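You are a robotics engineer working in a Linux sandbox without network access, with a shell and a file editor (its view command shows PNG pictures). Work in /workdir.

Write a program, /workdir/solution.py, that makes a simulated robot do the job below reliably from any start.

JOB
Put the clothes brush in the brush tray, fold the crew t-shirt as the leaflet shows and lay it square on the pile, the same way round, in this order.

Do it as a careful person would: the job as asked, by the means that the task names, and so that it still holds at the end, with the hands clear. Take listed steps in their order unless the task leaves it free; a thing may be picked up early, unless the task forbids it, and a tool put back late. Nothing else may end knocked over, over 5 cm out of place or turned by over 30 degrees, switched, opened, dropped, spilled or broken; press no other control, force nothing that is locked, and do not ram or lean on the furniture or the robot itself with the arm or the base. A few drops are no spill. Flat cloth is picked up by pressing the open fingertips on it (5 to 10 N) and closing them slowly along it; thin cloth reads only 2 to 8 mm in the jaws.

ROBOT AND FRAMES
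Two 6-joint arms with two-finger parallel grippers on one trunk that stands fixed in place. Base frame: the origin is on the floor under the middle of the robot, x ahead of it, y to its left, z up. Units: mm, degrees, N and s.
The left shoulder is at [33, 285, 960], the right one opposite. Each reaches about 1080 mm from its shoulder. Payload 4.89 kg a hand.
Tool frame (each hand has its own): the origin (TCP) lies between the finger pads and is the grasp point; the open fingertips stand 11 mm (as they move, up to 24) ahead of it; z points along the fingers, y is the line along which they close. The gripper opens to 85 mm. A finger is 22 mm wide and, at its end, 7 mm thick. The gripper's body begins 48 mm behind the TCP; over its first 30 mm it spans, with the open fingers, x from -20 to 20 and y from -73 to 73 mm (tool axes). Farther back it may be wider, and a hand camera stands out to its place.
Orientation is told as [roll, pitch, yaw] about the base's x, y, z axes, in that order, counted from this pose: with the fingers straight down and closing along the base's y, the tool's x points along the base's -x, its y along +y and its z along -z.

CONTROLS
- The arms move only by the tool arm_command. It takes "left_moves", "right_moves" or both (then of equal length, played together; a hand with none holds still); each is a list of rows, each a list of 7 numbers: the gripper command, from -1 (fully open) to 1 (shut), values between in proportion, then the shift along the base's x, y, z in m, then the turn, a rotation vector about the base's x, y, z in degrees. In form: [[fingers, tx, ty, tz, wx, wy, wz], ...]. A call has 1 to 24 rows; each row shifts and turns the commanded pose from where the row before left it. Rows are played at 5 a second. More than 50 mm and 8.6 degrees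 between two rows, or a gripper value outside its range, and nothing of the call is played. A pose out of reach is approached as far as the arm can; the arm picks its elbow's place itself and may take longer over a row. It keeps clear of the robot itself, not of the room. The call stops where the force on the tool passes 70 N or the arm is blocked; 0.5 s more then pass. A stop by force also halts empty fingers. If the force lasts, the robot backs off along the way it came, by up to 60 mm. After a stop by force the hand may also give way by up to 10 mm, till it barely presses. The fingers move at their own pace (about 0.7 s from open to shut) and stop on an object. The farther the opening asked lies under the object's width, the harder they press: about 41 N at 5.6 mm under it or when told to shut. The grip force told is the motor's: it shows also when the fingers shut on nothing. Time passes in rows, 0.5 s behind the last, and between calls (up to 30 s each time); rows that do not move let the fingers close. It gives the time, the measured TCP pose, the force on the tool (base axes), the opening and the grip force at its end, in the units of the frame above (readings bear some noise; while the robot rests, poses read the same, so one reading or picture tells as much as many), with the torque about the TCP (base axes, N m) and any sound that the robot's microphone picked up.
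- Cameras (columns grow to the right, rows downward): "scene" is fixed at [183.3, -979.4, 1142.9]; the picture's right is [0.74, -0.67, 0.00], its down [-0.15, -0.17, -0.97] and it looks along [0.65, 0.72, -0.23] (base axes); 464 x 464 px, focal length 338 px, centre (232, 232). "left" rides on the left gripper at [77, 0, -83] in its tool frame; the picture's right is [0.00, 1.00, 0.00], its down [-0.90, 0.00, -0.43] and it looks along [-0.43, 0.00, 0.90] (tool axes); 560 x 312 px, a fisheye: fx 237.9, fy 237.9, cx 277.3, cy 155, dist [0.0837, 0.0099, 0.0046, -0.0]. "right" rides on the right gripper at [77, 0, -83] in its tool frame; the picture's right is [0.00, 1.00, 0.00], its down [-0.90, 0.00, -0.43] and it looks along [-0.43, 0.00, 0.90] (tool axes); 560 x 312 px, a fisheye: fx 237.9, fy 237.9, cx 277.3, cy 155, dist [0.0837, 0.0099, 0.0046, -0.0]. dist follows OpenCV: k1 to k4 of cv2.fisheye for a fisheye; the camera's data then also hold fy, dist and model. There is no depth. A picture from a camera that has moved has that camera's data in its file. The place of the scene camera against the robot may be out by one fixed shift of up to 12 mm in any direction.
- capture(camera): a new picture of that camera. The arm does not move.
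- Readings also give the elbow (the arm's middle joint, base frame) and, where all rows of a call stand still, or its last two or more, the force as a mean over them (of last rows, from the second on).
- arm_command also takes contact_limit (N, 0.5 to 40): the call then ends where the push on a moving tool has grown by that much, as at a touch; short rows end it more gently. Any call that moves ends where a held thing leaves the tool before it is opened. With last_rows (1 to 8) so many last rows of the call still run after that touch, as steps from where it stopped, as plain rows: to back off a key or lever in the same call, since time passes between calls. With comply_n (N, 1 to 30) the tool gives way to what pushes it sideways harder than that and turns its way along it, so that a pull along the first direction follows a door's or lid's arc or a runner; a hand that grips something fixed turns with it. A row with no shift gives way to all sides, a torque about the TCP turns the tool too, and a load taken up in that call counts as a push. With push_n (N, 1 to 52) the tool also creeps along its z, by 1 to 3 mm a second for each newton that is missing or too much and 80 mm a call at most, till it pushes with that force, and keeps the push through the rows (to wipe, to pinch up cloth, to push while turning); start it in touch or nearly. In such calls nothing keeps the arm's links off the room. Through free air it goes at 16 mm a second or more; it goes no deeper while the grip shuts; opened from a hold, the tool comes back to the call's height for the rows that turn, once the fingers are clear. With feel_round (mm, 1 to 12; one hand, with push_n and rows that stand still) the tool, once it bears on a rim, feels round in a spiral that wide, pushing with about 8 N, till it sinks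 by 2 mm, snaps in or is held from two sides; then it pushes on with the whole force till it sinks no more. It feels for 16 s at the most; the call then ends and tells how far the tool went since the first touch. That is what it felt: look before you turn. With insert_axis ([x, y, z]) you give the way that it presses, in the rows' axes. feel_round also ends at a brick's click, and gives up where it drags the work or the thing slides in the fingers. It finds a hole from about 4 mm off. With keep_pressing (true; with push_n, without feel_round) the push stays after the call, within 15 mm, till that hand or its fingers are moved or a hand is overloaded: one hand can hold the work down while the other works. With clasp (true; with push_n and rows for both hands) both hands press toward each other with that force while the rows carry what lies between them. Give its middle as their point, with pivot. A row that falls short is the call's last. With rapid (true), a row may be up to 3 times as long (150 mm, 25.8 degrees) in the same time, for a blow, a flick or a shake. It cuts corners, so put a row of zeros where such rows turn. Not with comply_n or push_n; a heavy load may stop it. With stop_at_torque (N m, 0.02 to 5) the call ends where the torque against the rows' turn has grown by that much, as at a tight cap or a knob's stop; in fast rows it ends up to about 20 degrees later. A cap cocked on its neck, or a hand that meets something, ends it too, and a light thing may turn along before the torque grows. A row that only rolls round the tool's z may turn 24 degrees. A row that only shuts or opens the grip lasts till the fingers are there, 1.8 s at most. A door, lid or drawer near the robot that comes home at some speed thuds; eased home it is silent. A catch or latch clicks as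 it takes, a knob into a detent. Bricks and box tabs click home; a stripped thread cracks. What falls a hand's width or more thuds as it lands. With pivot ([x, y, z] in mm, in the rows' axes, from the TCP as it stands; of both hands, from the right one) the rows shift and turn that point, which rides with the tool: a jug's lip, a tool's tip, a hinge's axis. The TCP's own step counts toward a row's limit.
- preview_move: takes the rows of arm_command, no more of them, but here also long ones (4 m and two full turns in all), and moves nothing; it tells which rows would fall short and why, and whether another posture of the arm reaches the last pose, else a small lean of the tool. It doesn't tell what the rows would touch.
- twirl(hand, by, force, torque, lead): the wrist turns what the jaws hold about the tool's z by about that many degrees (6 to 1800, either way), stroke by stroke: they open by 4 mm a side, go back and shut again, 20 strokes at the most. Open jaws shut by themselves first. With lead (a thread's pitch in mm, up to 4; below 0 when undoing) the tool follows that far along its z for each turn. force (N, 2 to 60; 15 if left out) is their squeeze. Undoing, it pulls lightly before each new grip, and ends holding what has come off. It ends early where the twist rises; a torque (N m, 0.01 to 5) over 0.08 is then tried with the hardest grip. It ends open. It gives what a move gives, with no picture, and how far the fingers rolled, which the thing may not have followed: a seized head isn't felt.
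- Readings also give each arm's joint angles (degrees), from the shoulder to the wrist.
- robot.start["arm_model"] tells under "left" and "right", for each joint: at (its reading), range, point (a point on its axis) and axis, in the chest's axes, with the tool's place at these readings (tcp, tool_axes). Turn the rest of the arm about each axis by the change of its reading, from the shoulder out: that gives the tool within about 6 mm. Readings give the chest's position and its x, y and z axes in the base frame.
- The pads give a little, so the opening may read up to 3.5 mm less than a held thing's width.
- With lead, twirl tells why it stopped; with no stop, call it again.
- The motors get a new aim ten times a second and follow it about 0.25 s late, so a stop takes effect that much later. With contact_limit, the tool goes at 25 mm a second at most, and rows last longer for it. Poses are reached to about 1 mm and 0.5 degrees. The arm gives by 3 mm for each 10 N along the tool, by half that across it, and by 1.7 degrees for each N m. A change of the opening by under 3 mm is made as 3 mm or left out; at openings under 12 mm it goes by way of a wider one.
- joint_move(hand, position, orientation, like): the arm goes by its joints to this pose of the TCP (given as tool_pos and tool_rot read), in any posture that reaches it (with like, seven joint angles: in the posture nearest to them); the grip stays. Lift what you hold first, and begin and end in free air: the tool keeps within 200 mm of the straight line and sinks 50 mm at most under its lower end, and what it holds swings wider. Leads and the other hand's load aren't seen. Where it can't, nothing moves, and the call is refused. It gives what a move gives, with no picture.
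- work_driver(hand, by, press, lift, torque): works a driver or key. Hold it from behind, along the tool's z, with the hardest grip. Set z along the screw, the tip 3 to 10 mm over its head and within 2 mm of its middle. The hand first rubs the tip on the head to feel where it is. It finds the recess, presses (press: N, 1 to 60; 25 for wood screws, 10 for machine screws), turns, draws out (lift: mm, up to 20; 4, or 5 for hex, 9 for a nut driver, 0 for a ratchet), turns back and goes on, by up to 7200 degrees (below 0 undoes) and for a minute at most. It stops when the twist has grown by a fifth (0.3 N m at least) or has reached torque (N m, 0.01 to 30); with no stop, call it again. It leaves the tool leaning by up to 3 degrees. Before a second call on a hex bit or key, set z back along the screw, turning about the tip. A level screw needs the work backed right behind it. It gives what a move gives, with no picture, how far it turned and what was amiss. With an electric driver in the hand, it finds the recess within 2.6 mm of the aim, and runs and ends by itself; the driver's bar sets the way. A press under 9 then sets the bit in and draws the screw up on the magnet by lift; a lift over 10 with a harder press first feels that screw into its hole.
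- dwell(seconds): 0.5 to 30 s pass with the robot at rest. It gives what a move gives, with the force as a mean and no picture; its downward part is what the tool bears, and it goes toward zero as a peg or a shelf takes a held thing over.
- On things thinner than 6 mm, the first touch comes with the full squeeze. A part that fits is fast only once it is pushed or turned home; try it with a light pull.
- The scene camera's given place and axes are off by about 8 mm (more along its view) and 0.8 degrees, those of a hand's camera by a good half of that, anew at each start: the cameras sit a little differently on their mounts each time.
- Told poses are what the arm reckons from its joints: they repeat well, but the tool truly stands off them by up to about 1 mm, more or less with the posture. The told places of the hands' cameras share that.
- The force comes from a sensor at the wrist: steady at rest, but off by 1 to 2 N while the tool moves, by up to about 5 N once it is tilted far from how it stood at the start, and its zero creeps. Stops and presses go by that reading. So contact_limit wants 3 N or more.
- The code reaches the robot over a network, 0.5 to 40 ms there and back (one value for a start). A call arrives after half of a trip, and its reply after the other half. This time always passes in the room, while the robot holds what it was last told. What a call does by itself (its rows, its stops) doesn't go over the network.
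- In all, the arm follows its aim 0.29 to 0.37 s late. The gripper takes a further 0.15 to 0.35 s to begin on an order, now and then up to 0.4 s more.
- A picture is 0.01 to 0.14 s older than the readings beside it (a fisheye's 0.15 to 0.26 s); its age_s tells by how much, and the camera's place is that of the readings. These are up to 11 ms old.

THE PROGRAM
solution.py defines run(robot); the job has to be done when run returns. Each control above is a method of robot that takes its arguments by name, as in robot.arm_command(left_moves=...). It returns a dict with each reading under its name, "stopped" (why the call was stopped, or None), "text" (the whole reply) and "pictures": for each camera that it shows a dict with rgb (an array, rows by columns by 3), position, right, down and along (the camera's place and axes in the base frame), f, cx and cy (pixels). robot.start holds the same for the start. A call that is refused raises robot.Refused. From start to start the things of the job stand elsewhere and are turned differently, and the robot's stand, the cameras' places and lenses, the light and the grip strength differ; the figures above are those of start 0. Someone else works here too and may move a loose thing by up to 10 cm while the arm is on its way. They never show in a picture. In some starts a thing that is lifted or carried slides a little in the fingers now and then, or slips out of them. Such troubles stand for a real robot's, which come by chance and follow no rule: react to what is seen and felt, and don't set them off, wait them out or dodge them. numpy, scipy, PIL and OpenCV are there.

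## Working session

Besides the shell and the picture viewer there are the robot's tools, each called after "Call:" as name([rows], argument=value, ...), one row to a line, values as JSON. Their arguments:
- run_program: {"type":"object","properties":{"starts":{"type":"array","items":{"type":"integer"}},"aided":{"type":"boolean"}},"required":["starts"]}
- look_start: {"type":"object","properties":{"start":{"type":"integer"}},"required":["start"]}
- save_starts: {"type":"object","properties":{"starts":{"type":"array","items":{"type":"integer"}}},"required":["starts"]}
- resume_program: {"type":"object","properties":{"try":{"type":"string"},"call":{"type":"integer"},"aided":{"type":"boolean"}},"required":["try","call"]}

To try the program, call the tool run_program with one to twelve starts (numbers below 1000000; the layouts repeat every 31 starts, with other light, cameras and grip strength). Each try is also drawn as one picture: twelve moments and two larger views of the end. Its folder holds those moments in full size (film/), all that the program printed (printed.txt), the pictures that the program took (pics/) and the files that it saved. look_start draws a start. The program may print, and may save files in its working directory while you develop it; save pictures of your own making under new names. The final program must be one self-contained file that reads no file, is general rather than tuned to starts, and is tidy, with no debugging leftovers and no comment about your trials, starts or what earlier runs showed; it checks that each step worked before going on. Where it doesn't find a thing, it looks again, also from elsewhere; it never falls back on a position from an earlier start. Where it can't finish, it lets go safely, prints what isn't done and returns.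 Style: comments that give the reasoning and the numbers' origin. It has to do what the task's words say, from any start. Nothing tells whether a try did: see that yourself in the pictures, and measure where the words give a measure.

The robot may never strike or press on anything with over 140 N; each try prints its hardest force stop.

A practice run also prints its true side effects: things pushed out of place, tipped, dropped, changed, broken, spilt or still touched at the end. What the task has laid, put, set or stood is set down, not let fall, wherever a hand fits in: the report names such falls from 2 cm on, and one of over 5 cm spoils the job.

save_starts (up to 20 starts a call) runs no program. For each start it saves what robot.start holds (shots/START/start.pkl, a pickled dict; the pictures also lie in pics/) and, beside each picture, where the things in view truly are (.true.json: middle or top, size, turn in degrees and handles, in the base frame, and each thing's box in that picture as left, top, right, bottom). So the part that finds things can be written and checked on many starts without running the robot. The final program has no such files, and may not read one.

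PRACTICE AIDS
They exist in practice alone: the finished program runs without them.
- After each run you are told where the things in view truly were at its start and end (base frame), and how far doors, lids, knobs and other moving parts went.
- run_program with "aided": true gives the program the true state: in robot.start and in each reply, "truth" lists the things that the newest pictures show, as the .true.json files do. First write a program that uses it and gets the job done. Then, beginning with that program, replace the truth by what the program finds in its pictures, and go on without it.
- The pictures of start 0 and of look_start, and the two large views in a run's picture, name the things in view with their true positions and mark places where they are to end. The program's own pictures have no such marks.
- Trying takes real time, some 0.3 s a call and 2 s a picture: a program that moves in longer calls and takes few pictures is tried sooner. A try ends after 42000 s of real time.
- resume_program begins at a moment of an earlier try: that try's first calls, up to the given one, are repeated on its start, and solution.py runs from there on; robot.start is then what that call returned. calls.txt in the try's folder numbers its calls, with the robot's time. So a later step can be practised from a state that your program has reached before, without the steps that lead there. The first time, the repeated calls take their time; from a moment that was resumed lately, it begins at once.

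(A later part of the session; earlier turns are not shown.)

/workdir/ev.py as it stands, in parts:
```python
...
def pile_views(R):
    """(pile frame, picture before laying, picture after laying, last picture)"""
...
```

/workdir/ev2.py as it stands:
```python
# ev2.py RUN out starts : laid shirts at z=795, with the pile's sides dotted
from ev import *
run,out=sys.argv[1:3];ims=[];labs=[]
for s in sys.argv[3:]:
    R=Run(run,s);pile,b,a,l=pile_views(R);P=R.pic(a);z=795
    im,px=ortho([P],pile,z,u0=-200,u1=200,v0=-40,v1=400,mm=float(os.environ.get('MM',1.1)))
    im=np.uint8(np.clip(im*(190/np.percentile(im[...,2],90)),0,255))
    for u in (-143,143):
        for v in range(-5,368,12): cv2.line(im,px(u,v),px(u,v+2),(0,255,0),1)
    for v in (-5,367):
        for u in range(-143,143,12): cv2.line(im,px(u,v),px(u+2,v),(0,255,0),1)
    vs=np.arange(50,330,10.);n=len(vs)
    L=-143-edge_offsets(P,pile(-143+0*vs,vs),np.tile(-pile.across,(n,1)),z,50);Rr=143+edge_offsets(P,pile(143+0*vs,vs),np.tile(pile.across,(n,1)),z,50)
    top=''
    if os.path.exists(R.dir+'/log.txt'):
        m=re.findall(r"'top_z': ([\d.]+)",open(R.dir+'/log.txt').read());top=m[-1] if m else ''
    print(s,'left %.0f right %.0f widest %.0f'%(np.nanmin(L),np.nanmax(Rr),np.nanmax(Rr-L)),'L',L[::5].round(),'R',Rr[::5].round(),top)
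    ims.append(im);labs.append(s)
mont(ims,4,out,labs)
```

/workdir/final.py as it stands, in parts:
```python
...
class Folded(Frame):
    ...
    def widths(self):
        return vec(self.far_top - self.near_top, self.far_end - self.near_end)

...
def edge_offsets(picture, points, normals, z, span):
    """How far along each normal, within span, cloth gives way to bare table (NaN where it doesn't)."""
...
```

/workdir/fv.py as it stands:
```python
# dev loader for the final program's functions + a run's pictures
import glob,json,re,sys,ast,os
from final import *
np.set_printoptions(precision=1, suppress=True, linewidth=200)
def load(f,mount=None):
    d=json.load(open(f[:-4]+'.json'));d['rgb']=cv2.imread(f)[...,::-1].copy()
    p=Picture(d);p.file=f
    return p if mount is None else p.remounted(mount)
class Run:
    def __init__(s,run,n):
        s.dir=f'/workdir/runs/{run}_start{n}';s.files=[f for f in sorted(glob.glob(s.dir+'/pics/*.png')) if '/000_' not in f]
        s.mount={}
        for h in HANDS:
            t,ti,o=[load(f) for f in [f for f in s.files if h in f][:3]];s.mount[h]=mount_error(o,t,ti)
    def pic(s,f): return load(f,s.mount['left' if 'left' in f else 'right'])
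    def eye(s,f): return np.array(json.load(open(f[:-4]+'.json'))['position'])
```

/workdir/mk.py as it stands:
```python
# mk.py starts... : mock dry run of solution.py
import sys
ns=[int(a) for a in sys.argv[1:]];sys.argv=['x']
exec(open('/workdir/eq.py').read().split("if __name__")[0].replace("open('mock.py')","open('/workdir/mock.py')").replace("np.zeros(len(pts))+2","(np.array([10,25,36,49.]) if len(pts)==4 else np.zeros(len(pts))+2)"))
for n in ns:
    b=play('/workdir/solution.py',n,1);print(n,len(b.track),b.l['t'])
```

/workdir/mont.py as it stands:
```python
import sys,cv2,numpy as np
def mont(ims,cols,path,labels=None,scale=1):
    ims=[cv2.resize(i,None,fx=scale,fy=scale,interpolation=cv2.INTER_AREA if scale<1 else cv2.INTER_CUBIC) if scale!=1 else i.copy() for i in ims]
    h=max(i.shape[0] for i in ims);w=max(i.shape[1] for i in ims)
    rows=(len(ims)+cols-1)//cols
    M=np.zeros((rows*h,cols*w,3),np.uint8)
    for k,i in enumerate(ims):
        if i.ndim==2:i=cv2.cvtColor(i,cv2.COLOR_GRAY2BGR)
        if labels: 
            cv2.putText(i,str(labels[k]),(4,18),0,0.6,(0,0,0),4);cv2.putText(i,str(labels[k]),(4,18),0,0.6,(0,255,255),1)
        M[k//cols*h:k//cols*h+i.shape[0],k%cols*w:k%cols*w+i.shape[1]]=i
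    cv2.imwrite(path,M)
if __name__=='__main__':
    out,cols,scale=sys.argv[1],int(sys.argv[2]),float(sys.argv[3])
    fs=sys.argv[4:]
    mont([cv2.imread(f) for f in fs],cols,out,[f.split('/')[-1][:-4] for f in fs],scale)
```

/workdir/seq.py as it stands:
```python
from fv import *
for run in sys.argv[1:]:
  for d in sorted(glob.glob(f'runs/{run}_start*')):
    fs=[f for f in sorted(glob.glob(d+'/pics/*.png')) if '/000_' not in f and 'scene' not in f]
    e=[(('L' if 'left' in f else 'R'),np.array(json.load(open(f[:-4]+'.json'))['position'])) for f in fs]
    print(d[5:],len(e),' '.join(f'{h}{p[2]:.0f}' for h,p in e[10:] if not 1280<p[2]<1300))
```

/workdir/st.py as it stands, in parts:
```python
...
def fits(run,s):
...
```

```bash
cd /workdir && cat eq.py; python3 mk.py 3720 2>&1 | head -5
```

```text
# compare the motions of the run-026 program and the final one, with the finders stubbed
import sys
args=sys.argv[1:];sys.argv=sys.argv[:1]
exec(open('mock.py').read())
import types,io,contextlib
class Rec(M):
    def __init__(s,n): super().__init__(n); s.track=[]
    def arm_command(s,**k):
        r=super().arm_command(**k); r['stopped']=None
        for h in HANDS:
            if s.l[h+'_finger_gap']<3: r[h+'_finger_gap']=s.l[h+'_finger_gap']=s.shut
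        s.track.append((s.step,np.r_[r['left_tool_pos'],r['left_tool_rot'],r['left_finger_gap'],r['right_tool_pos'],r['right_tool_rot'],r['right_finger_gap']],len(k.get('left_moves') or k.get('right_moves'))));return r
def play(path,n,new):
    d=f'/tmp/mock/x_start{n}';os.makedirs(d,exist_ok=True);os.chdir(d)
    G={};exec(compile(open(path).read(),path,'exec'),G)
    r=Rec(n);r.shut=6.;T={t['name']:t for t in r.start['truth']}
    c=T['orange crew t-shirt']['centre'];dx,dy=round(c[0]-845),round(c[1]-15);b=T['clothes brush']['centre']
    F,vec=G['Frame'],G['vec'];pile=F.about(vec(b[0]+14,b[1]-12),(0,181),(-10,0,13)[n%3])
    G['find_pile']=lambda *a:pile;G['fit_pile']=lambda p,g:g
    G['find_heap']=lambda *a:np.array([[650+dx,-310+dy],[1052+dx,100+dy],[815+dx,370+dy]],float)
    G['find_neck']=lambda *a:F(1051+dx,59+dy,1.3);G['edge_offsets']=lambda pic,pts,*a:np.zeros(len(pts))+2;G['chest']=lambda *a:None
    G['Arms'].picture=lambda s,h:None
    G['mount_error']=lambda *a:np.zeros(6);G['find_table']=lambda p:(600.+dx,650.+dy)
    tray=types.SimpleNamespace(centre=vec(725+dx,345+dy),angle=97.,size=vec(180,95));G['find_tray']=lambda *a:types.SimpleNamespace(**vars(job.tray or tray))
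    st={'top':vec(b[0],b[1],812),'a':12.}
    G['find_brush']=lambda *a:(st['top'].copy(),st['a']);G['Job'].free_spot=lambda s,p:vec(700,-100)
    old=G['Job'].set_brush_down
    def sbd(s,hand,spot,angle,*a):
        old(s,hand,spot,angle,*a);st['top']=vec(*spot[:2],775);st['a']=angle
    G['Job'].set_brush_down=sbd
    job=G['Job'](r)
    if new:
        G['fit_outline']=lambda pics,g,*a,**k:(g,1);G['find_chest']=lambda p,pa,g,z:g
        steps=[job.survey,job.stow_brush,job.park_tray,lambda:(job.take_from_heap(),job.spread()),job.fold_far_side,job.push_away,job.fold_near_side,job.draw_near,job.fold_hem,job.bring_pile,job.lay_on_pile,job.pat_flat,job.return_pile,job.return_tray,job.leave]
    else:
        G['fit_outline']=lambda pics,o,g,*a,**k:(np.array(g,float),None,np.zeros(3));G['find_chest']=lambda p,pa,g,z:(g,1)
        for k in('fit_stack','scene','logtruth','log'):G[k]=lambda *a:None
        G['Job'].inspect=lambda s:None;G['V'].update(sweep=45,slant=60,cuff=-70,toe=0);P={}
        def ch(f):
            def g():P['p']=f(P['p'])
            return g
        def park():P['home']=job.tray.centre.copy(),job.tray.angle;job.shift_tray(vec(job.edge+115,job.left_end-50),180)
        steps=[job.survey,job.stow_brush,park,lambda:(job.locate_pile(),P.update(p=job.spread())),*map(ch,(job.fold_far_side,job.push_far,job.fold_near_side,job.draw_near,job.fold_hem,job.bring_pile,job.turn_over,job.return_pile)),lambda:(job.look_into_tray(),job.shift_tray(*P['home']))]
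    for i,f in enumerate(steps):
        r.step=i;r.shut=42. if i==1 else 6.;f()
    return r
if __name__=='__main__':
  np.set_printoptions(precision=0,suppress=True,linewidth=200)
  for n in map(int,args):
    a,b=play('/workdir/sol_026.py',n,0),play('/workdir/final.py',n,1);print('== start',n,a.l['t'],b.l['t'])
    for i in range(14):
        A,B=[[t for t in r.track if t[0]==i] for r in(a,b)]
        if len(A)==len(B): print(i,len(A),'max diff per call',np.array([np.abs(x[1]-y[1]).max() for x,y in zip(A,B)]),'rows',[y[2]-x[2] for x,y in zip(A,B) if x[2]!=y[2]])
        else: print(i,len(A),len(B),'nearest',np.array([min(np.abs(x[1]-y[1]).max() for x in A or B) for y in B]))
Folded: 275 mm wide at the collar, 279 at the crease, 360 long.
Traceback (most recent call last):
  File "/workdir/mk.py", line 6, in <module>
    b=play('/workdir/solution.py',n,1);print(n,len(b.track),b.l['t'])
  File "<string>", line 45, in play
```

```bash
cd /workdir && sed -i 's/job.pat_flat,job.return_pile/job.pat_flat,job.check_square,job.return_pile/' eq.py && python3 mk.py $(seq 3720 3750) 2>&1 | grep -v -e ^Folded | sort | uniq -c | sort -rn | head -40 | cut -c1-150 | grep -v -E '^ +1 37[0-9]{2} '; python3 -m pyflakes solution.py 2>&1 | head; cmp solution.py final.py && echo clean; python3 -c "
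L=[0,2,4,6,8,11,13,16,20,23,29]
print([31*(170+i)+l for i,l in enumerate(L)])"
```

```text
     31 Laid: -4 mm across and 0 along from its place, overhanging by 2.
      1 !!REACH right [ 956.   56. 1005.] 817
python3.13: No module named pyflakes
clean
[5270, 5303, 5336, 5369, 5402, 5436, 5469, 5503, 5538, 5572, 5609]
```

Call:
run_program(starts=[3958,5270,5302,5336,5371,5405,5440,5472,5507,5540,5575,5609])

```text
start 3958: the program ran to its end; ended at 329 s after 213 calls; force stops 0; side effects: none; picture: runs/039_start3958/film.png
truly, at the start (base frame, mm): clothes brush middle [818.0, -299.0, 796.0], turned -77.0 degrees; crew tray top [690.0, 419.0, 744.0], turned -6.0 degrees; orange crew t-shirt middle [845.0, 215.0, 749.0], its own corners (two of the hem, then the upper outer ends) [[927.0, 114.0, 775.0], [772.0, 281.0, 765.0], [892.0, -100.0, 741.0], [833.0, 567.0, 741.0]], the middle of its top edge [1032.0, 258.0, 742.0], 50% lying open; brush tray middle [690.0, 419.0, 751.0], turned -6.0 degrees
truly, at the end (base frame, mm): clothes brush middle [688.0, 411.0, 760.0], turned 175.0 degrees; crew tray top [688.0, 420.0, 744.0], turned -5.0 degrees; orange crew t-shirt middle [813.0, -314.0, 791.0], its own corners (two of the hem, then the upper outer ends) [[947.0, -196.0, 782.0], [952.0, -409.0, 784.0], [886.0, -302.0, 784.0], [910.0, -307.0, 786.0]], the middle of its top edge [1000.0, -302.0, 781.0], 31% lying open; brush tray middle [688.0, 420.0, 751.0], turned -5.0 degrees; tile leaflet middle [650.0, -932.0, 873.0], turned 0.0 degrees
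Folded: 283 mm wide at the collar, 294 at the crease, 357 long.
Laid: -10 mm across and -8 along from its place, overhanging by 21.
Done.

start 5270: the program ran to its end; ended at 326 s after 213 calls; force stops 0; side effects: none; picture: runs/039_start5270/film.png
truly, at the start (base frame, mm): clothes brush middle [821.0, -484.0, 796.0], turned -78.0 degrees; crew tray top [726.0, 347.0, 744.0], turned 8.0 degrees; orange crew t-shirt middle [845.0, 15.0, 749.0], its own corners (two of the hem, then the upper outer ends) [[927.0, -86.0, 775.0], [772.0, 81.0, 765.0], [892.0, -300.0, 741.0], [832.0, 367.0, 741.0]], the middle of its top edge [1032.0, 58.0, 742.0], 50% lying open; brush tray middle [726.0, 347.0, 751.0], turned 8.0 degrees; folded crew t-shirt middle [833.0, -496.0, 769.0], turned -88.0 degrees; folded crew t-shirt middle [838.0, -491.0, 749.0], turned -91.0 degrees
truly, at the end (base frame, mm): clothes brush middle [730.0, 337.0, 760.0], turned -172.0 degrees; crew tray top [721.0, 347.0, 744.0], turned 8.0 degrees; orange crew t-shirt middle [809.0, -497.0, 791.0], its own corners (two of the hem, then the upper outer ends) [[927.0, -414.0, 785.0], [947.0, -594.0, 782.0], [864.0, -489.0, 785.0], [910.0, -495.0, 790.0]], the middle of its top edge [1000.0, -487.0, 781.0], 31% lying open; brush tray middle [721.0, 347.0, 751.0], turned 8.0 degrees
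Folded: 289 mm wide at the collar, 298 at the crease, 360 long.
Laid: -10 mm across and -7 along from its place, overhanging by 14.
Done.

start 5302: the program ran to its end; ended at 327 s after 212 calls; force stops 0; side effects: none; picture: runs/039_start5302/film.png
truly, at the start (base frame, mm): clothes brush middle [838.0, -384.0, 796.0], turned -85.0 degrees; crew tray top [698.0, 391.0, 744.0], turned -21.0 degrees; orange crew t-shirt middle [845.0, 115.0, 749.0], its own corners (two of the hem, then the upper outer ends) [[927.0, 14.0, 775.0], [772.0, 181.0, 765.0], [892.0, -200.0, 741.0], [832.0, 467.0, 741.0]], the middle of its top edge [1032.0, 158.0, 742.0], 50% lying open; brush tray middle [698.0, 391.0, 751.0], turned -21.0 degrees
truly, at the end (base frame, mm): clothes brush middle [693.0, 385.0, 760.0], turned 160.0 degrees; crew tray top [698.0, 393.0, 744.0], turned -20.0 degrees; orange crew t-shirt middle [838.0, -394.0, 791.0], its own corners (two of the hem, then the upper outer ends) [[971.0, -294.0, 784.0], [966.0, -504.0, 784.0], [909.0, -381.0, 784.0], [930.0, -423.0, 785.0]], the middle of its top edge [1023.0, -406.0, 781.0], 30% lying open; brush tray middle [698.0, 393.0, 751.0], turned -20.0 degrees
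Folded: 280 mm wide at the collar, 282 at the crease, 356 long.
Laid: -3 mm across and -10 along from its place, overhanging by 20.
Done.

start 5336: the program ran to its end; ended at 326 s after 212 calls; force stops 0; side effects: none; picture: runs/039_start5336/film.png
truly, at the start (base frame, mm): clothes brush middle [848.0, -448.0, 796.0], turned -90.0 degrees; crew tray top [707.0, 310.0, 744.0], turned 8.0 degrees; orange crew t-shirt middle [845.0, 65.0, 749.0], its own corners (two of the hem, then the upper outer ends) [[927.0, -36.0, 775.0], [772.0, 131.0, 765.0], [892.0, -250.0, 741.0], [832.0, 417.0, 741.0]], the middle of its top edge [1032.0, 108.0, 742.0], 50% lying open; folded crew t-shirt middle [857.0, -462.0, 769.0], turned -101.0 degrees; folded crew t-shirt middle [861.0, -458.0, 749.0], turned -103.0 degrees; brush tray middle [707.0, 310.0, 751.0], turned 8.0 degrees
truly, at the end (base frame, mm): clothes brush middle [705.0, 305.0, 760.0], turned -172.0 degrees; crew tray top [702.0, 315.0, 744.0], turned 7.0 degrees; orange crew t-shirt middle [841.0, -459.0, 790.0], its own corners (two of the hem, then the upper outer ends) [[993.0, -402.0, 784.0], [978.0, -578.0, 785.0], [901.0, -444.0, 784.0], [936.0, -470.0, 786.0]], the middle of its top edge [1025.0, -489.0, 781.0], 30% lying open
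Folded: 284 mm wide at the collar, 286 at the crease, 357 long.
Laid: -5 mm across and -6 along from its place, overhanging by 5.
Done.

start 5371: the program ran to its end; ended at 331 s after 213 calls; force stops 0; side effects: none; picture: runs/039_start5371/film.png
truly, at the start (base frame, mm): clothes brush middle [807.0, -301.0, 796.0], turned -76.0 degrees; crew tray top [690.0, 407.0, 744.0], turned -2.0 degrees; orange crew t-shirt middle [845.0, 215.0, 749.0], its own corners (two of the hem, then the upper outer ends) [[927.0, 114.0, 775.0], [772.0, 281.0, 765.0], [892.0, -100.0, 741.0], [833.0, 567.0, 741.0]], the middle of its top edge [1032.0, 258.0, 742.0], 50% lying open; brush tray middle [690.0, 407.0, 751.0], turned -2.0 degrees
truly, at the end (base frame, mm): clothes brush middle [689.0, 401.0, 760.0], turned -179.0 degrees; crew tray top [686.0, 411.0, 744.0], turned -2.0 degrees; orange crew t-shirt middle [800.0, -318.0, 791.0], its own corners (two of the hem, then the upper outer ends) [[936.0, -205.0, 785.0], [940.0, -418.0, 783.0], [855.0, -273.0, 787.0], [898.0, -317.0, 786.0]], the middle of its top edge [991.0, -309.0, 781.0], 31% lying open; brush tray middle [686.0, 411.0, 751.0], turned -2.0 degrees; tile leaflet middle [650.0, -932.0, 873.0], turned 0.0 degrees
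Folded: 281 mm wide at the collar, 289 at the crease, 359 long.
Laid: -3 mm across and -10 along from its place, overhanging by 9.
Done.

start 5405: the program ran to its end; ended at 332 s after 217 calls; force stops 0; side effects: none; picture: runs/039_start5405/film.png
truly, at the start (base frame, mm): clothes brush middle [845.0, -322.0, 796.0], turned -64.0 degrees; crew tray top [680.0, 484.0, 744.0], turned -3.0 degrees; orange crew t-shirt middle [845.0, 215.0, 749.0], its own corners (two of the hem, then the upper outer ends) [[927.0, 114.0, 775.0], [772.0, 281.0, 765.0], [892.0, -100.0, 741.0], [833.0, 567.0, 741.0]], the middle of its top edge [1032.0, 258.0, 742.0], 50% lying open; brush tray middle [680.0, 484.0, 751.0], turned -3.0 degrees
truly, at the end (base frame, mm): clothes brush middle [681.0, 470.0, 760.0], turned 178.0 degrees; crew tray top [681.0, 482.0, 744.0], turned -3.0 degrees; orange crew t-shirt middle [845.0, -335.0, 791.0], its own corners (two of the hem, then the upper outer ends) [[968.0, -235.0, 784.0], [1016.0, -403.0, 781.0], [904.0, -310.0, 784.0], [942.0, -353.0, 786.0]], the middle of its top edge [1029.0, -288.0, 781.0], 30% lying open; brush tray middle [681.0, 482.0, 751.0], turned -3.0 degrees; tile leaflet middle [650.0, -932.0, 873.0], turned 0.0 degrees
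Folded: 283 mm wide at the collar, 290 at the crease, 359 long.
Laid: -3 mm across and -10 along from its place, overhanging by 10.
Done.

start 5440: the program ran to its end; ended at 330 s after 211 calls; force stops 0; side effects: none; picture: runs/039_start5440/film.png
truly, at the start (base frame, mm): clothes brush middle [850.0, -349.0, 796.0], turned -70.0 degrees; crew tray top [696.0, 421.0, 744.0], turned 18.0 degrees; orange crew t-shirt middle [845.0, 165.0, 749.0], its own corners (two of the hem, then the upper outer ends) [[927.0, 64.0, 775.0], [772.0, 231.0, 765.0], [892.0, -150.0, 741.0], [832.0, 517.0, 741.0]], the middle of its top edge [1032.0, 208.0, 742.0], 50% lying open; brush tray middle [696.0, 421.0, 751.0], turned 18.0 degrees
truly, at the end (base frame, mm): clothes brush middle [703.0, 415.0, 760.0], turned -160.0 degrees; crew tray top [696.0, 422.0, 744.0], turned 18.0 degrees; orange crew t-shirt middle [848.0, -368.0, 791.0], its own corners (two of the hem, then the upper outer ends) [[964.0, -269.0, 784.0], [1000.0, -429.0, 781.0], [915.0, -335.0, 788.0], [950.0, -365.0, 792.0]], the middle of its top edge [1031.0, -343.0, 781.0], 30% lying open; brush tray middle [696.0, 422.0, 751.0], turned 18.0 degrees
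Folded: 286 mm wide at the collar, 290 at the crease, 360 long.
Laid: -3 mm across and -8 along from its place, overhanging by 11.
Done.

start 5472: the program ran to its end; ended at 327 s after 210 calls; force stops 0; side effects: none; picture: runs/039_start5472/film.png
truly, at the start (base frame, mm): clothes brush middle [839.0, -410.0, 796.0], turned -69.0 degrees; crew tray top [709.0, 420.0, 744.0], turned 2.0 degrees; orange crew t-shirt middle [845.0, 115.0, 749.0], its own corners (two of the hem, then the upper outer ends) [[927.0, 14.0, 775.0], [772.0, 181.0, 765.0], [892.0, -200.0, 741.0], [832.0, 467.0, 741.0]], the middle of its top edge [1032.0, 158.0, 742.0], 50% lying open; brush tray middle [709.0, 420.0, 751.0], turned 2.0 degrees
truly, at the end (base frame, mm): clothes brush middle [712.0, 413.0, 760.0], turned -178.0 degrees; crew tray top [708.0, 421.0, 744.0], turned 2.0 degrees; orange crew t-shirt middle [833.0, -423.0, 791.0], its own corners (two of the hem, then the upper outer ends) [[955.0, -337.0, 791.0], [1000.0, -481.0, 781.0], [896.0, -385.0, 785.0], [922.0, -430.0, 785.0]], the middle of its top edge [1017.0, -395.0, 781.0], 29% lying open; brush tray middle [708.0, 421.0, 751.0], turned 2.0 degrees
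Folded: 282 mm wide at the collar, 283 at the crease, 358 long.
Laid: -10 mm across and -6 along from its place, overhanging by 4.
Done.

start 5507: the program ran to its end; ended at 341 s after 217 calls; force stops 0; side effects: none; picture: runs/039_start5507/film.png
truly, at the start (base frame, mm): clothes brush middle [830.0, -426.0, 796.0], turned -81.0 degrees; crew tray top [705.0, 331.0, 744.0], turned 7.0 degrees; orange crew t-shirt middle [845.0, 65.0, 749.0], its own corners (two of the hem, then the upper outer ends) [[927.0, -36.0, 775.0], [772.0, 131.0, 765.0], [892.0, -250.0, 741.0], [832.0, 417.0, 741.0]], the middle of its top edge [1032.0, 108.0, 742.0], 50% lying open; brush tray middle [705.0, 331.0, 751.0], turned 7.0 degrees; folded crew t-shirt middle [841.0, -438.0, 769.0], turned -91.0 degrees; folded crew t-shirt middle [846.0, -437.0, 749.0], turned -94.0 degrees
truly, at the end (base frame, mm): clothes brush middle [689.0, 317.0, 760.0], turned -170.0 degrees; crew tray top [706.0, 332.0, 744.0], turned 7.0 degrees; orange crew t-shirt middle [830.0, -445.0, 790.0], its own corners (two of the hem, then the upper outer ends) [[973.0, -379.0, 784.0], [981.0, -520.0, 784.0], [886.0, -427.0, 790.0], [922.0, -467.0, 794.0]], the middle of its top edge [1013.0, -451.0, 781.0], 29% lying open; brush tray middle [706.0, 332.0, 751.0], turned 7.0 degrees
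Folded: 285 mm wide at the collar, 295 at the crease, 358 long.
Laid: -1 mm across and -6 along from its place, overhanging by 10.
Done.

start 5540: the program ran to its end; ended at 329 s after 213 calls; force stops 0; side effects: none; picture: runs/039_start5540/film.png
truly, at the start (base frame, mm): clothes brush middle [836.0, -458.0, 796.0], turned -83.0 degrees; crew tray top [679.0, 296.0, 744.0], turned -5.0 degrees; orange crew t-shirt middle [845.0, 65.0, 749.0], its own corners (two of the hem, then the upper outer ends) [[927.0, -36.0, 775.0], [772.0, 131.0, 765.0], [892.0, -250.0, 741.0], [832.0, 417.0, 741.0]], the middle of its top edge [1032.0, 108.0, 742.0], 50% lying open; brush tray middle [679.0, 296.0, 751.0], turned -5.0 degrees; folded crew t-shirt middle [846.0, -472.0, 769.0], turned -94.0 degrees; folded crew t-shirt middle [851.0, -473.0, 749.0], turned -97.0 degrees
truly, at the end (base frame, mm): clothes brush middle [682.0, 288.0, 760.0], turned 175.0 degrees; crew tray top [679.0, 298.0, 744.0], turned -5.0 degrees; orange crew t-shirt middle [830.0, -473.0, 790.0], its own corners (two of the hem, then the upper outer ends) [[981.0, -377.0, 784.0], [972.0, -597.0, 782.0], [891.0, -477.0, 786.0], [910.0, -523.0, 788.0]], the middle of its top edge [1018.0, -477.0, 781.0], 31% lying open
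Folded: 290 mm wide at the collar, 292 at the crease, 354 long.
Laid: -6 mm across and -4 along from its place, overhanging by 15.
Done.

start 5575: the program ran to its end; ended at 365 s after 235 calls; force stops 0; side effects: none; picture: runs/039_start5575/film.png
truly, at the start (base frame, mm): clothes brush middle [839.0, -356.0, 796.0], turned -82.0 degrees; crew tray top [702.0, 456.0, 744.0], turned -13.0 degrees; orange crew t-shirt middle [845.0, 165.0, 749.0], its own corners (two of the hem, then the upper outer ends) [[927.0, 64.0, 775.0], [772.0, 231.0, 765.0], [892.0, -150.0, 741.0], [832.0, 517.0, 741.0]], the middle of its top edge [1032.0, 208.0, 742.0], 50% lying open; folded crew t-shirt middle [850.0, -369.0, 769.0], turned -93.0 degrees; brush tray middle [702.0, 456.0, 751.0], turned -13.0 degrees; folded crew t-shirt middle [855.0, -369.0, 749.0], turned -95.0 degrees
truly, at the end (base frame, mm): clothes brush middle [697.0, 445.0, 760.0], turned 166.0 degrees; crew tray top [701.0, 457.0, 744.0], turned -12.0 degrees; orange crew t-shirt middle [827.0, -371.0, 791.0], its own corners (two of the hem, then the upper outer ends) [[953.0, -294.0, 781.0], [967.0, -474.0, 781.0], [890.0, -340.0, 784.0], [923.0, -369.0, 787.0]], the middle of its top edge [1017.0, -382.0, 781.0], 30% lying open; brush tray middle [701.0, 457.0, 751.0], turned -12.0 degrees
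Folded: 281 mm wide at the collar, 287 at the crease, 359 long.
Laid: -6 mm across and -4 along from its place, overhanging by 10.
Done.

start 5609: the program ran to its end; ended at 326 s after 211 calls; force stops 0; side effects: none; picture: runs/039_start5609/film.png
truly, at the start (base frame, mm): clothes brush middle [827.0, -479.0, 796.0], turned -78.0 degrees; crew tray top [688.0, 275.0, 744.0], turned 11.0 degrees; orange crew t-shirt middle [845.0, 65.0, 749.0], its own corners (two of the hem, then the upper outer ends) [[927.0, -36.0, 775.0], [772.0, 131.0, 765.0], [892.0, -250.0, 741.0], [832.0, 417.0, 741.0]], the middle of its top edge [1032.0, 108.0, 742.0], 50% lying open; brush tray middle [688.0, 275.0, 751.0], turned 11.0 degrees
truly, at the end (base frame, mm): clothes brush middle [692.0, 271.0, 760.0], turned -169.0 degrees; crew tray top [687.0, 277.0, 744.0], turned 11.0 degrees; orange crew t-shirt middle [817.0, -500.0, 789.0], its own corners (two of the hem, then the upper outer ends) [[962.0, -428.0, 788.0], [975.0, -596.0, 781.0], [896.0, -452.0, 787.0], [902.0, -549.0, 788.0]], the middle of its top edge [1002.0, -503.0, 781.0], 29% lying open
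Folded: 279 mm wide at the collar, 289 at the crease, 357 long.
Laid: 1 mm across and 1 along from its place, overhanging by 19.
Done.
```

```bash
cd /workdir; cmp solution.py runs/039_start5609/solution.py && echo same; ls runs/039_start5609/pics | wc -l; S="3958 5270 5302 5336 5371 5405 5440 5472 5507 5540 5575 5609"; python3 ev2.py 039 v/e39.png $S; python3 seq.py 039 | cut -c1-420
```

```text
same
114
3958 left -164 right 149 widest 313 L [-140. -164. -157. -150. -148. -145.] R [136. 145. 146. 145. 139. 136.] 
5270 left -157 right 152 widest 309 L [-147. -157. -155. -156. -153. -149.] R [146. 152. 146. 142. 139. 137.] 
5302 left -163 right 150 widest 313 L [-151. -163. -157. -151. -149. -140.] R [144. 150. 145. 142. 138. 136.] 
5336 left -148 right 148 widest 294 L [-144. -147. -148. -144. -142. -146.] R [148. 146. 146. 144. 140. 137.] 
5371 left -152 right 152 widest 300 L [  nan -147. -152. -149. -145. -143.] R [147. 152. 149. 145. 148. 140.] 
5405 left -148 right 153 widest 300 L [-143. -147. -146. -141. -140. -141.] R [143. 152. 151. 147. 144. 140.] 
5440 left -151 right 154 widest 303 L [-143. -150. -147. -142. -140. -140.] R [151. 153. 150. 146. 143. 139.] 
5472 left -147 right 147 widest 293 L [-139. -145. -147. -146. -145. -142.] R [140. 147. 142. 141. 136. 133.] 
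5507 left -146 right 154 widest 297 L [-141. -146. -142. -139. -140. -140.] R [148. 150. 149. 147. 147. 146.] 
5540 left -155 right 158 widest 313 L [-144. -154. -149. -150. -150. -147.] R [139. 158. 152. 145. 145. 143.] 
5575 left -151 right 153 widest 304 L [-142. -149. -147. -145. -148. -142.] R [148. 151. 148. 140. 138. 136.] 
5609 left -135 right 162 widest 296 L [-129. -135. -135. -134. -133. -132.] R [152. 161. 159. 151. 146. 138.] 
039_start3958 54 R1026 L989 L1047 L1060 L1060 R1230 L1080 R1057 L881 L877 R1242 R840 L880 R882 L846 R839 L1102 R1090 R1228 R1227 L882 R849 R1227 R1227 L1058 L1059
039_start5270 54 R1026 L988 L1045 L1060 L1060 R1229 L1080 R1080 L883 L878 R1252 R853 L880 R882 L832 R822 L1083 R1070 R1230 R1228 L882 R851 R1230 R1230 L1058 L1059
039_start5302 54 R1027 L988 L1045 L1060 L1060 R1228 L1079 R1070 L882 L877 R1248 R845 L880 R882 L848 R840 L1102 R1091 R1229 R1229 L881 R851 R1230 R1230 L1058 L1058
039_start5336 53 R1027 L982 L1046 L1061 L1061 R1229 L1081 R1078 L883 L878 R1249 R847 R881 L851 R841 L1108 R1095 R1230 R1230 L885 R852 R1231 R1230 L1061 L1062
039_start5371 54 R1026 L990 L1047 L1060 L1060 R1229 L1080 R1057 L882 L878 R1242 R840 L882 R883 L846 R838 L1101 R1089 R1230 R1229 L885 R851 R1230 R1230 L1062 L1061
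039_start5405 54 R1026 L987 L1045 L1060 L1059 R1229 L1079 R1056 L881 L877 R1238 R834 L881 R882 L844 R838 L1098 R1088 R1231 R1231 L882 R853 R1231 R1232 L1058 L1058
039_start5440 53 R1026 L989 L1046 L1061 L1061 R1229 L1081 R1064 L882 L877 R1244 R844 R881 L844 R838 L1101 R1090 R1230 R1229 L883 R851 R1230 R1230 L1059 L1060
039_start5472 54 R1026 L982 L1046 L1060 L1060 R1229 L1080 R1071 L882 L877 R1248 R848 L881 R881 L846 R840 L1104 R1092 R1227 R1228 L883 R850 R1228 R1228 L1059 L1060
039_start5507 54 R1026 L981 L1045 L1061 L1060 R1228 L1081 R1074 L883 L877 R1248 R848 R881 L844 R838 L1100 R1091 R1231 R1230 L883 R852 R1231 R1230 R1230 L1060 L1060
039_start5540 53 R1026 L982 L1046 L1060 L1060 R1229 L1080 R1078 L882 L877 R1248 R847 R882 L843 R838 L1101 R1090 R1230 R1229 L882 R852 R1230 R1229 L1059 L1060
039_start5575 60 R1026 L988 L1060 L988 L1046 L1060 L1060 R1228 L1081 R1064 L882 L877 R1248 R848 L881 R880 L849 R840 L1104 R1092 R1228 R1227 L883 R849 R1229 R1227 L1060 L1061
039_start5609 54 R1026 L981 L1045 L1060 L1060 R1228 L1081 R1074 L883 L877 R1248 R846 L880 R881 L848 R840 L1105 R1092 R1229 R1228 L882 R851 R1228 R1229 L1059 L1060
```

View /workdir/v/e39.png

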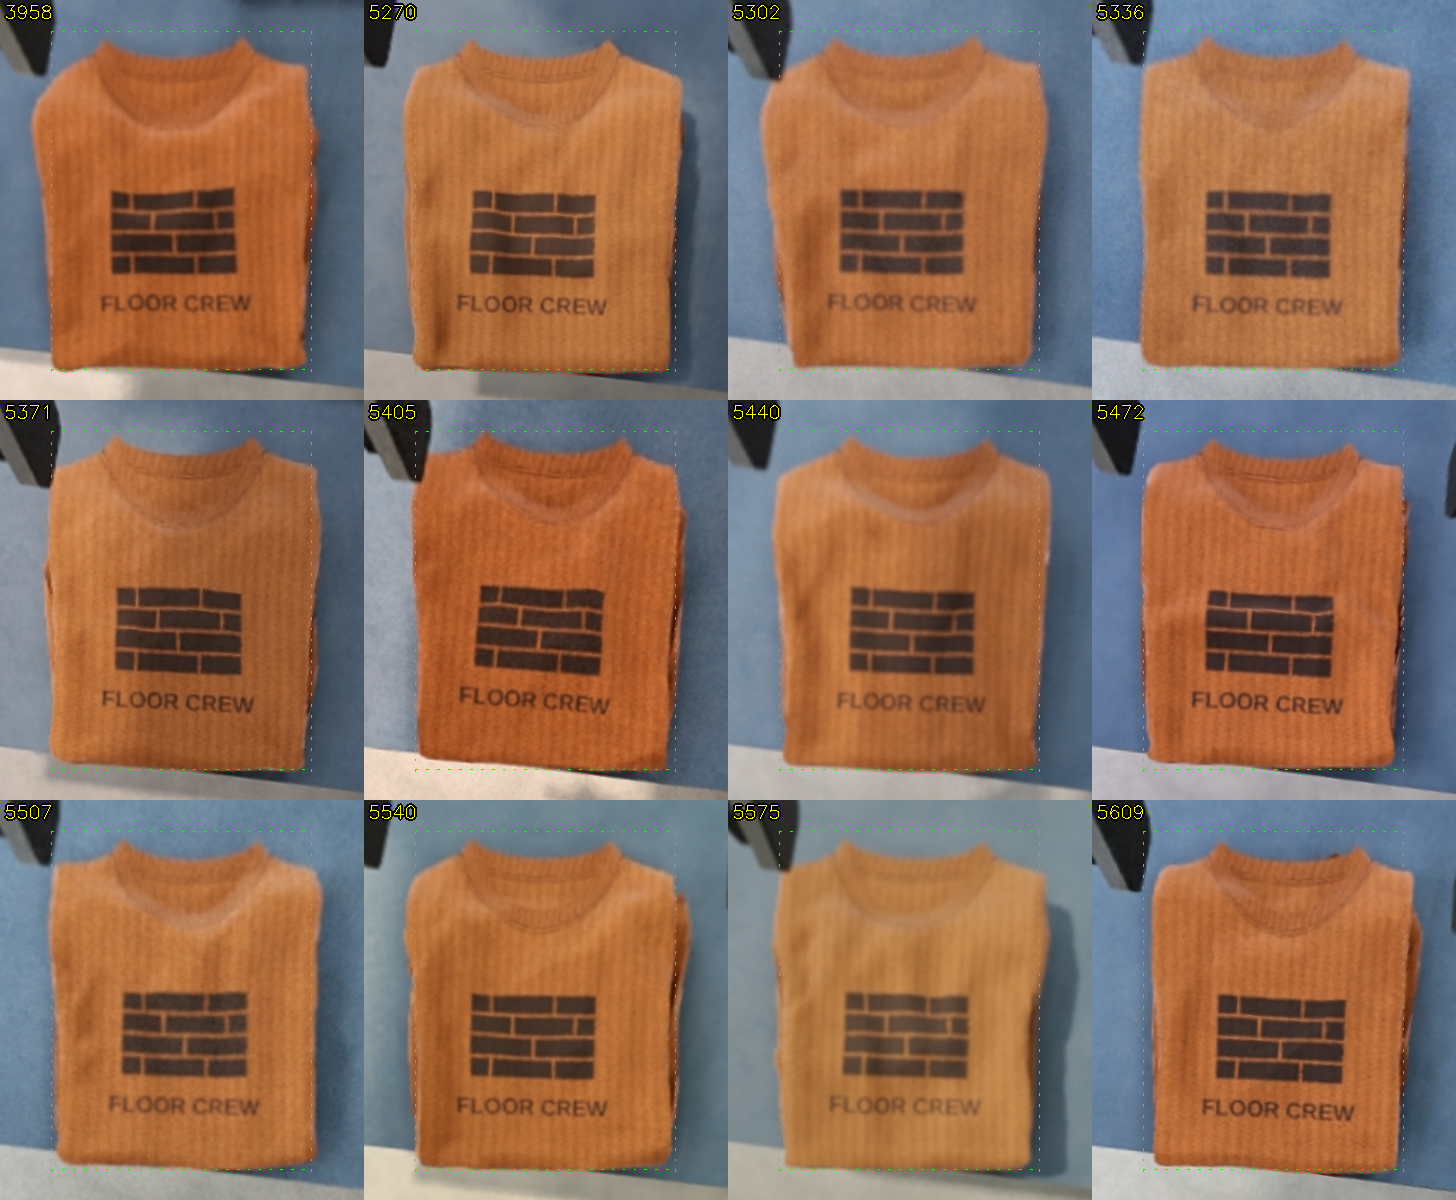

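```bash
cd /workdir && cat st4.py; cat ev.py; S="3958 5270 5302 5336 5371 5405 5440 5472 5507 5540 5575 5609"; OUT=v/s4.png python3 st4.py 039 4 $S;  OUT=v/s3.png python3 st4.py 039 3 $S
```

```text
# st4.py RUN stage starts... : one stage of many starts
from st import *
run,k=sys.argv[1],int(sys.argv[2]);ims=[];labs=[]
for s in sys.argv[3:]:
    try: R,out=fits(run,s);sh,share,pics=out[k]
    except Exception as e: print(s,e);continue
    im,px=ortho(pics,Frame(*sh.pose),TABLE+(6,6,9,9,16)[k],u0=-280 if k<2 else -190,u1=190,v0=-30,v1=400 if k==4 else 720,mm=float(os.environ.get('MM',1.1 if k==4 else 1.6)))
    im=np.uint8(np.clip(im*(190/np.percentile(im[...,2],90)),0,255))
    for u in (-143,143):
        for v in range(0,700,16): cv2.line(im,px(u,v),px(u,v+2),(0,255,0),1)
    ims.append(im);labs.append(s)
mont(ims,int(os.environ.get('NC',4 if k==4 else 6)),os.environ.get('OUT','v/a.png'),labs)
# ev.py RUN out starts... : laid shirt seen from above, with the pile's outline (green), and its silhouette's measures
from fv import *
from mont import mont
def ortho(pics,fr,z,u0=-215,u1=215,v0=-70,v1=440,mm=1.15):
    u,v=np.meshgrid(np.arange(u0,u1,mm),np.arange(v0,v1,mm));P=at(fr(u,v),z)
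    out=np.zeros(P.shape,np.uint8);best=np.full(u.shape,1e9)
    for p in pics:
        d=np.linalg.norm(P-p.eye,axis=-1)+1e4*~unhidden(p,P);m=d<best
        im=np.nan_to_num(p.sample(p.data['rgb'].astype(np.float32),P));out[m]=np.clip(im,0,255)[m];best[m]=d[m]
    return out[...,::-1].copy(),lambda a,b:(int((a-u0)/mm),int((b-v0)/mm))
def pile_views(R):
    """(pile frame, picture before laying, picture after laying, last picture)"""
    hs=[f for f in R.files if 'scene' not in f]
    k=max(i for i,f in enumerate(hs) if 'left' in f and R.eye(f)[2]<900)   # the crease's rim picture
    view=lambda f:'right' in f and abs(R.eye(f)[2]-1229)<20
    before=[f for f in hs[:k] if view(f)][-1];after=[f for f in hs[k:] if view(f)]
    P=R.pic(before);e=P.eye
    pile=fit_pile([P],find_pile([P]) or Frame.about(e[:2],(0,250),5))
    return pile,before,after[0],after[-1]
if __name__=='__main__':
    run,out=sys.argv[1:3];ims=[]
    for s in sys.argv[3:]:
        R=Run(run,s);pile,b,a,l=pile_views(R);P=R.pic(a)
        im,px=ortho([P],pile,790);cv2.rectangle(im,px(-143,-5),px(143,367),(0,255,0),1);ims.append(im)
        vs=np.arange(50,350,10.);us=np.arange(-120,121,10.);z=PILE_TOP+6;n=len(vs)
        L=-143-edge_offsets(P,pile(-143+0*vs,vs),np.tile(-pile.across,(n,1)),z,50);Rr=143+edge_offsets(P,pile(143+0*vs,vs),np.tile(pile.across,(n,1)),z,50)
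        print(s,'left',np.nanmin(L).round(),'right',np.nanmax(Rr).round(),'L',L[::4].round(),'R',Rr[::4].round())
    mont(ims,4,out,sys.argv[3:])
```

View /workdir/v/s4.png

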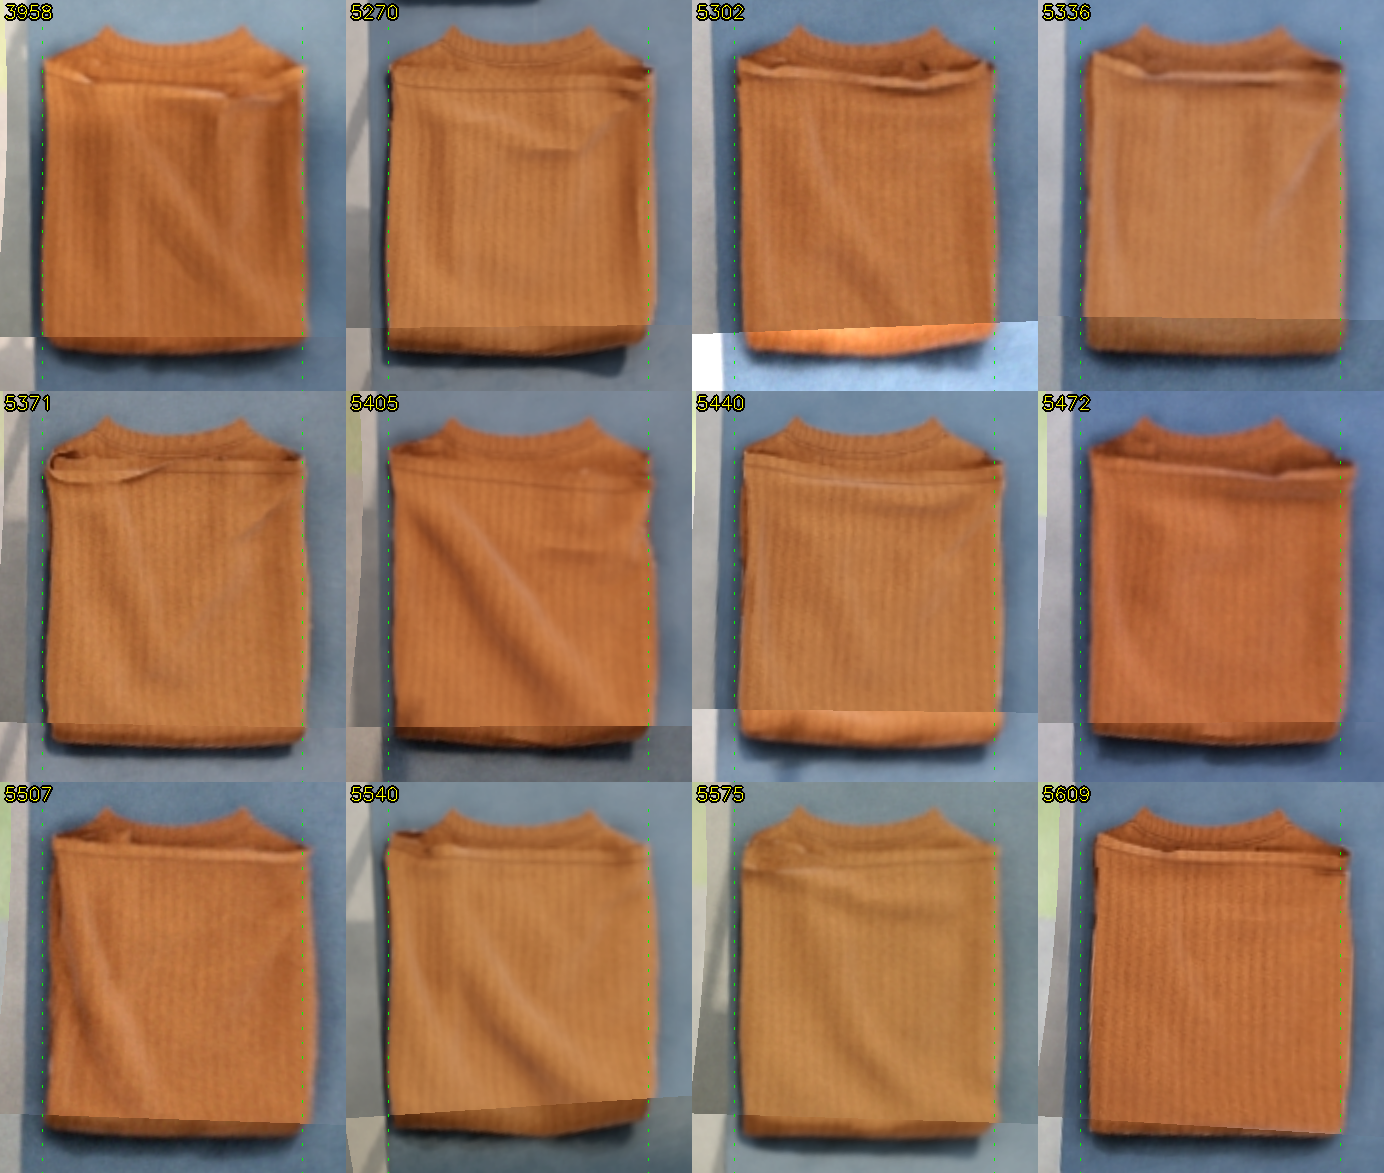

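```bash
cd /workdir && cat > t40.py <<'E'
from st import *
from ev import pile_views
S="3958 5270 5302 5336 5371 5405 5440 5472 5507 5540 5575 5609".split()
rows=[]
for s in S:
    R,out=fits('039',s);h=out[1][0];a=out[3][0];b=out[4][0]
    pile,_,f,_=pile_views(R);P=R.pic(f);vs=np.arange(50,340,10.);n=len(vs)
    L=143+edge_offsets(P,pile(-143+0*vs,vs),np.tile(-pile.across,(n,1)),795,50);Rr=143+edge_offsets(P,pile(143+0*vs,vs),np.tile(pile.across,(n,1)),795,50)
    r=[h.far_top,h.far_end,a.far_top,a.near_top,a.far_end,a.near_end,a.widths[0],a.widths[1],b.far_top,b.near_top,b.widths[1],np.nanmax(L),np.nanmedian(L),np.nanmax(Rr),np.nanmedian(Rr),np.nanmax(L+Rr),np.nanmedian(L+Rr),np.nanmin((L+Rr)[:27])]
    rows.append(r);print(s,' '.join('%5.0f'%x for x in r))
A=np.array(rows);print('mean',' '.join('%5.0f'%x for x in A.mean(0)));print('sd  ',' '.join('%5.1f'%x for x in A.std(0)))
print('cols: half far_top far_end | sides far_top near_top far_end near_end wtop wend | hem far_top near_top wcrease | Lmax Lmed Rmax Rmed wmax wmed wmin')
print('corr wmax',np.corrcoef(A.T)[15].round(1).tolist())
print('corr Lmax',np.corrcoef(A.T)[11].round(1).tolist())
print('corr Rmax',np.corrcoef(A.T)[13].round(1).tolist())
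E
python3 t40.py; cat st.py | head -40
```

```text
3958   112   139   142  -133   144  -145   275   288   145  -140   294   164   150   149   140   313   293   276
5270   128   130   140  -141   141  -149   281   290   149  -141   298   157   154   152   143   309   298   284
5302   121   134   134  -136   148  -135   270   284   143  -141   281   163   151   150   143   313   295   274
5336   147   132   144  -139   147  -136   283   283   146  -138   287   148   145   148   145   294   290   282
5371   118   138   140  -133   148  -138   272   286   147  -137   289   152   146   152   147   300   295   281
5405   136   118   140  -133   145  -149   273   294   146  -140   290   148   142   153   146   300   289   279
5440   131   137   145  -133   143  -145   278   288   154  -135   289   151   142   154   147   303   289   277
5472   129   131   140  -123   147  -139   263   286   157  -132   278   147   145   147   140   293   285   273
5507   145   129   145  -134   142  -148   279   289   152  -134   296   146   140   154   147   297   287   285
5540   123   131   134  -141   146  -146   275   293   152  -146   289   155   149   158   145   313   295   283
5575   131   131   139  -124   145  -136   263   281   148  -137   286   151   146   153   140   304   287   277
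5609   132   137   140  -125   145  -135   265   281   154  -129   289   135   133   162   152   296   284   270
mean   129   132   140  -133   145  -142   273   287   150  -137   289   151   145   153   145   303   291   278
sd     9.7   5.3   3.4   5.9   2.4   5.4   6.4   4.1   4.1   4.5   5.4   7.7   5.3   4.0   3.3   7.1   4.4   4.6
cols: half far_top far_end | sides far_top near_top far_end near_end wtop wend | hem far_top near_top wcrease | Lmax Lmed Rmax Rmed wmax wmed wmin
corr wmax [-0.7, 0.2, -0.6, -0.5, -0.2, -0.3, 0.2, 0.3, -0.4, -0.8, 0.2, 0.8, 0.7, 0.0, -0.3, 1.0, 0.8, 0.1]
corr Lmax [-0.6, 0.2, -0.4, -0.5, -0.0, -0.2, 0.3, 0.3, -0.6, -0.7, 0.1, 1.0, 0.9, -0.5, -0.7, 0.8, 0.8, 0.2]
corr Rmax [0.0, 0.0, -0.2, 0.1, -0.2, -0.1, -0.2, -0.0, 0.4, 0.2, 0.3, -0.5, -0.6, 1.0, 0.7, 0.0, -0.2, -0.2]
# st.py RUN starts... : the five measured stages of the final program's runs, refitted offline
from fv import *
from ev import ortho, pile_views
from mont import mont
def stages(run,s):
    R=Run(run,s);hs=[f for f in R.files if 'scene' not in f]
    num=lambda f:int(os.path.basename(f)[:3])
    pairs=[(a,b) for a,b in zip(hs,hs[1:]) if 'left' in a and 'right' in b and num(b)==num(a)+1 and abs(R.eye(a)[2]-1290)<12 and abs(R.eye(b)[2]-1290)<12]
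    k=max(i for i,f in enumerate(hs) if 'right' in f and 1215<R.eye(f)[2]<1275 and R.eye(f)[1]>20)  # the look at the spread shirt
    pairs=[p for p in pairs if num(p[0])>num(hs[k])]
    return R,hs[k],pairs
def best(pics,guesses,doubt,z,hidden):
    return max((fit_outline(pics,g,doubt,z,hidden=hidden) for g in guesses),key=lambda r:r[1])
def fits(run,s):
    R,sp,pairs=stages(run,s)
    ov=[R.pic(f) for f in R.files if 'scene' not in f][4:6]
    edge,le=find_table(ov); pile=find_pile(ov[1:])
    hid=lambda xy:(over(pile,xy,15) if pile else False)|(xy[:,0]<edge+8)
    out=[]
    for i,p in enumerate(pairs[:5]):
        pics=[R.pic(f) for f in p]
        rim=[r for r in blobs(is_cloth(*plan_view(pics,TABLE+4))&~(over(pile,GRID,45) if pile else False),4e4)][0]
        ty=rim[:,1].max(); xs=rim[rim[:,1]>ty-12,0]
        G=[]
        for dx in (-80,-40,0,40,80):
          for a in ((90,) if i in (0,3,4) else (84,78)):
            po=(xs.mean()+dx,ty,a)
            if i<2: G.append(HalfFolded(*po,142,142,-239,680,8,0))
            elif i<4: G.append(Folded(*po,145,145,-135,-145,680,680))
            else: G.append(Folded(*po,145,145,-135,-145,360,360))
        d=(30,30,4,25,25,10,10,10,10) if i<2 else (30,30,4,20,20,25,25,8,8) if i<4 else (30,30,4,15,15,15,15,25,25)
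        sh,share=best(pics,G,d,TABLE+(6,6,9,9,13)[i],hid)
        out.append((sh,share,pics))
    return R,out
if __name__=='__main__':
    run=sys.argv[1]
    for s in sys.argv[2:]:
        R,out=fits(run,s);ims=[]
        print(s)
        for i,(sh,share,pics) in enumerate(out):
```

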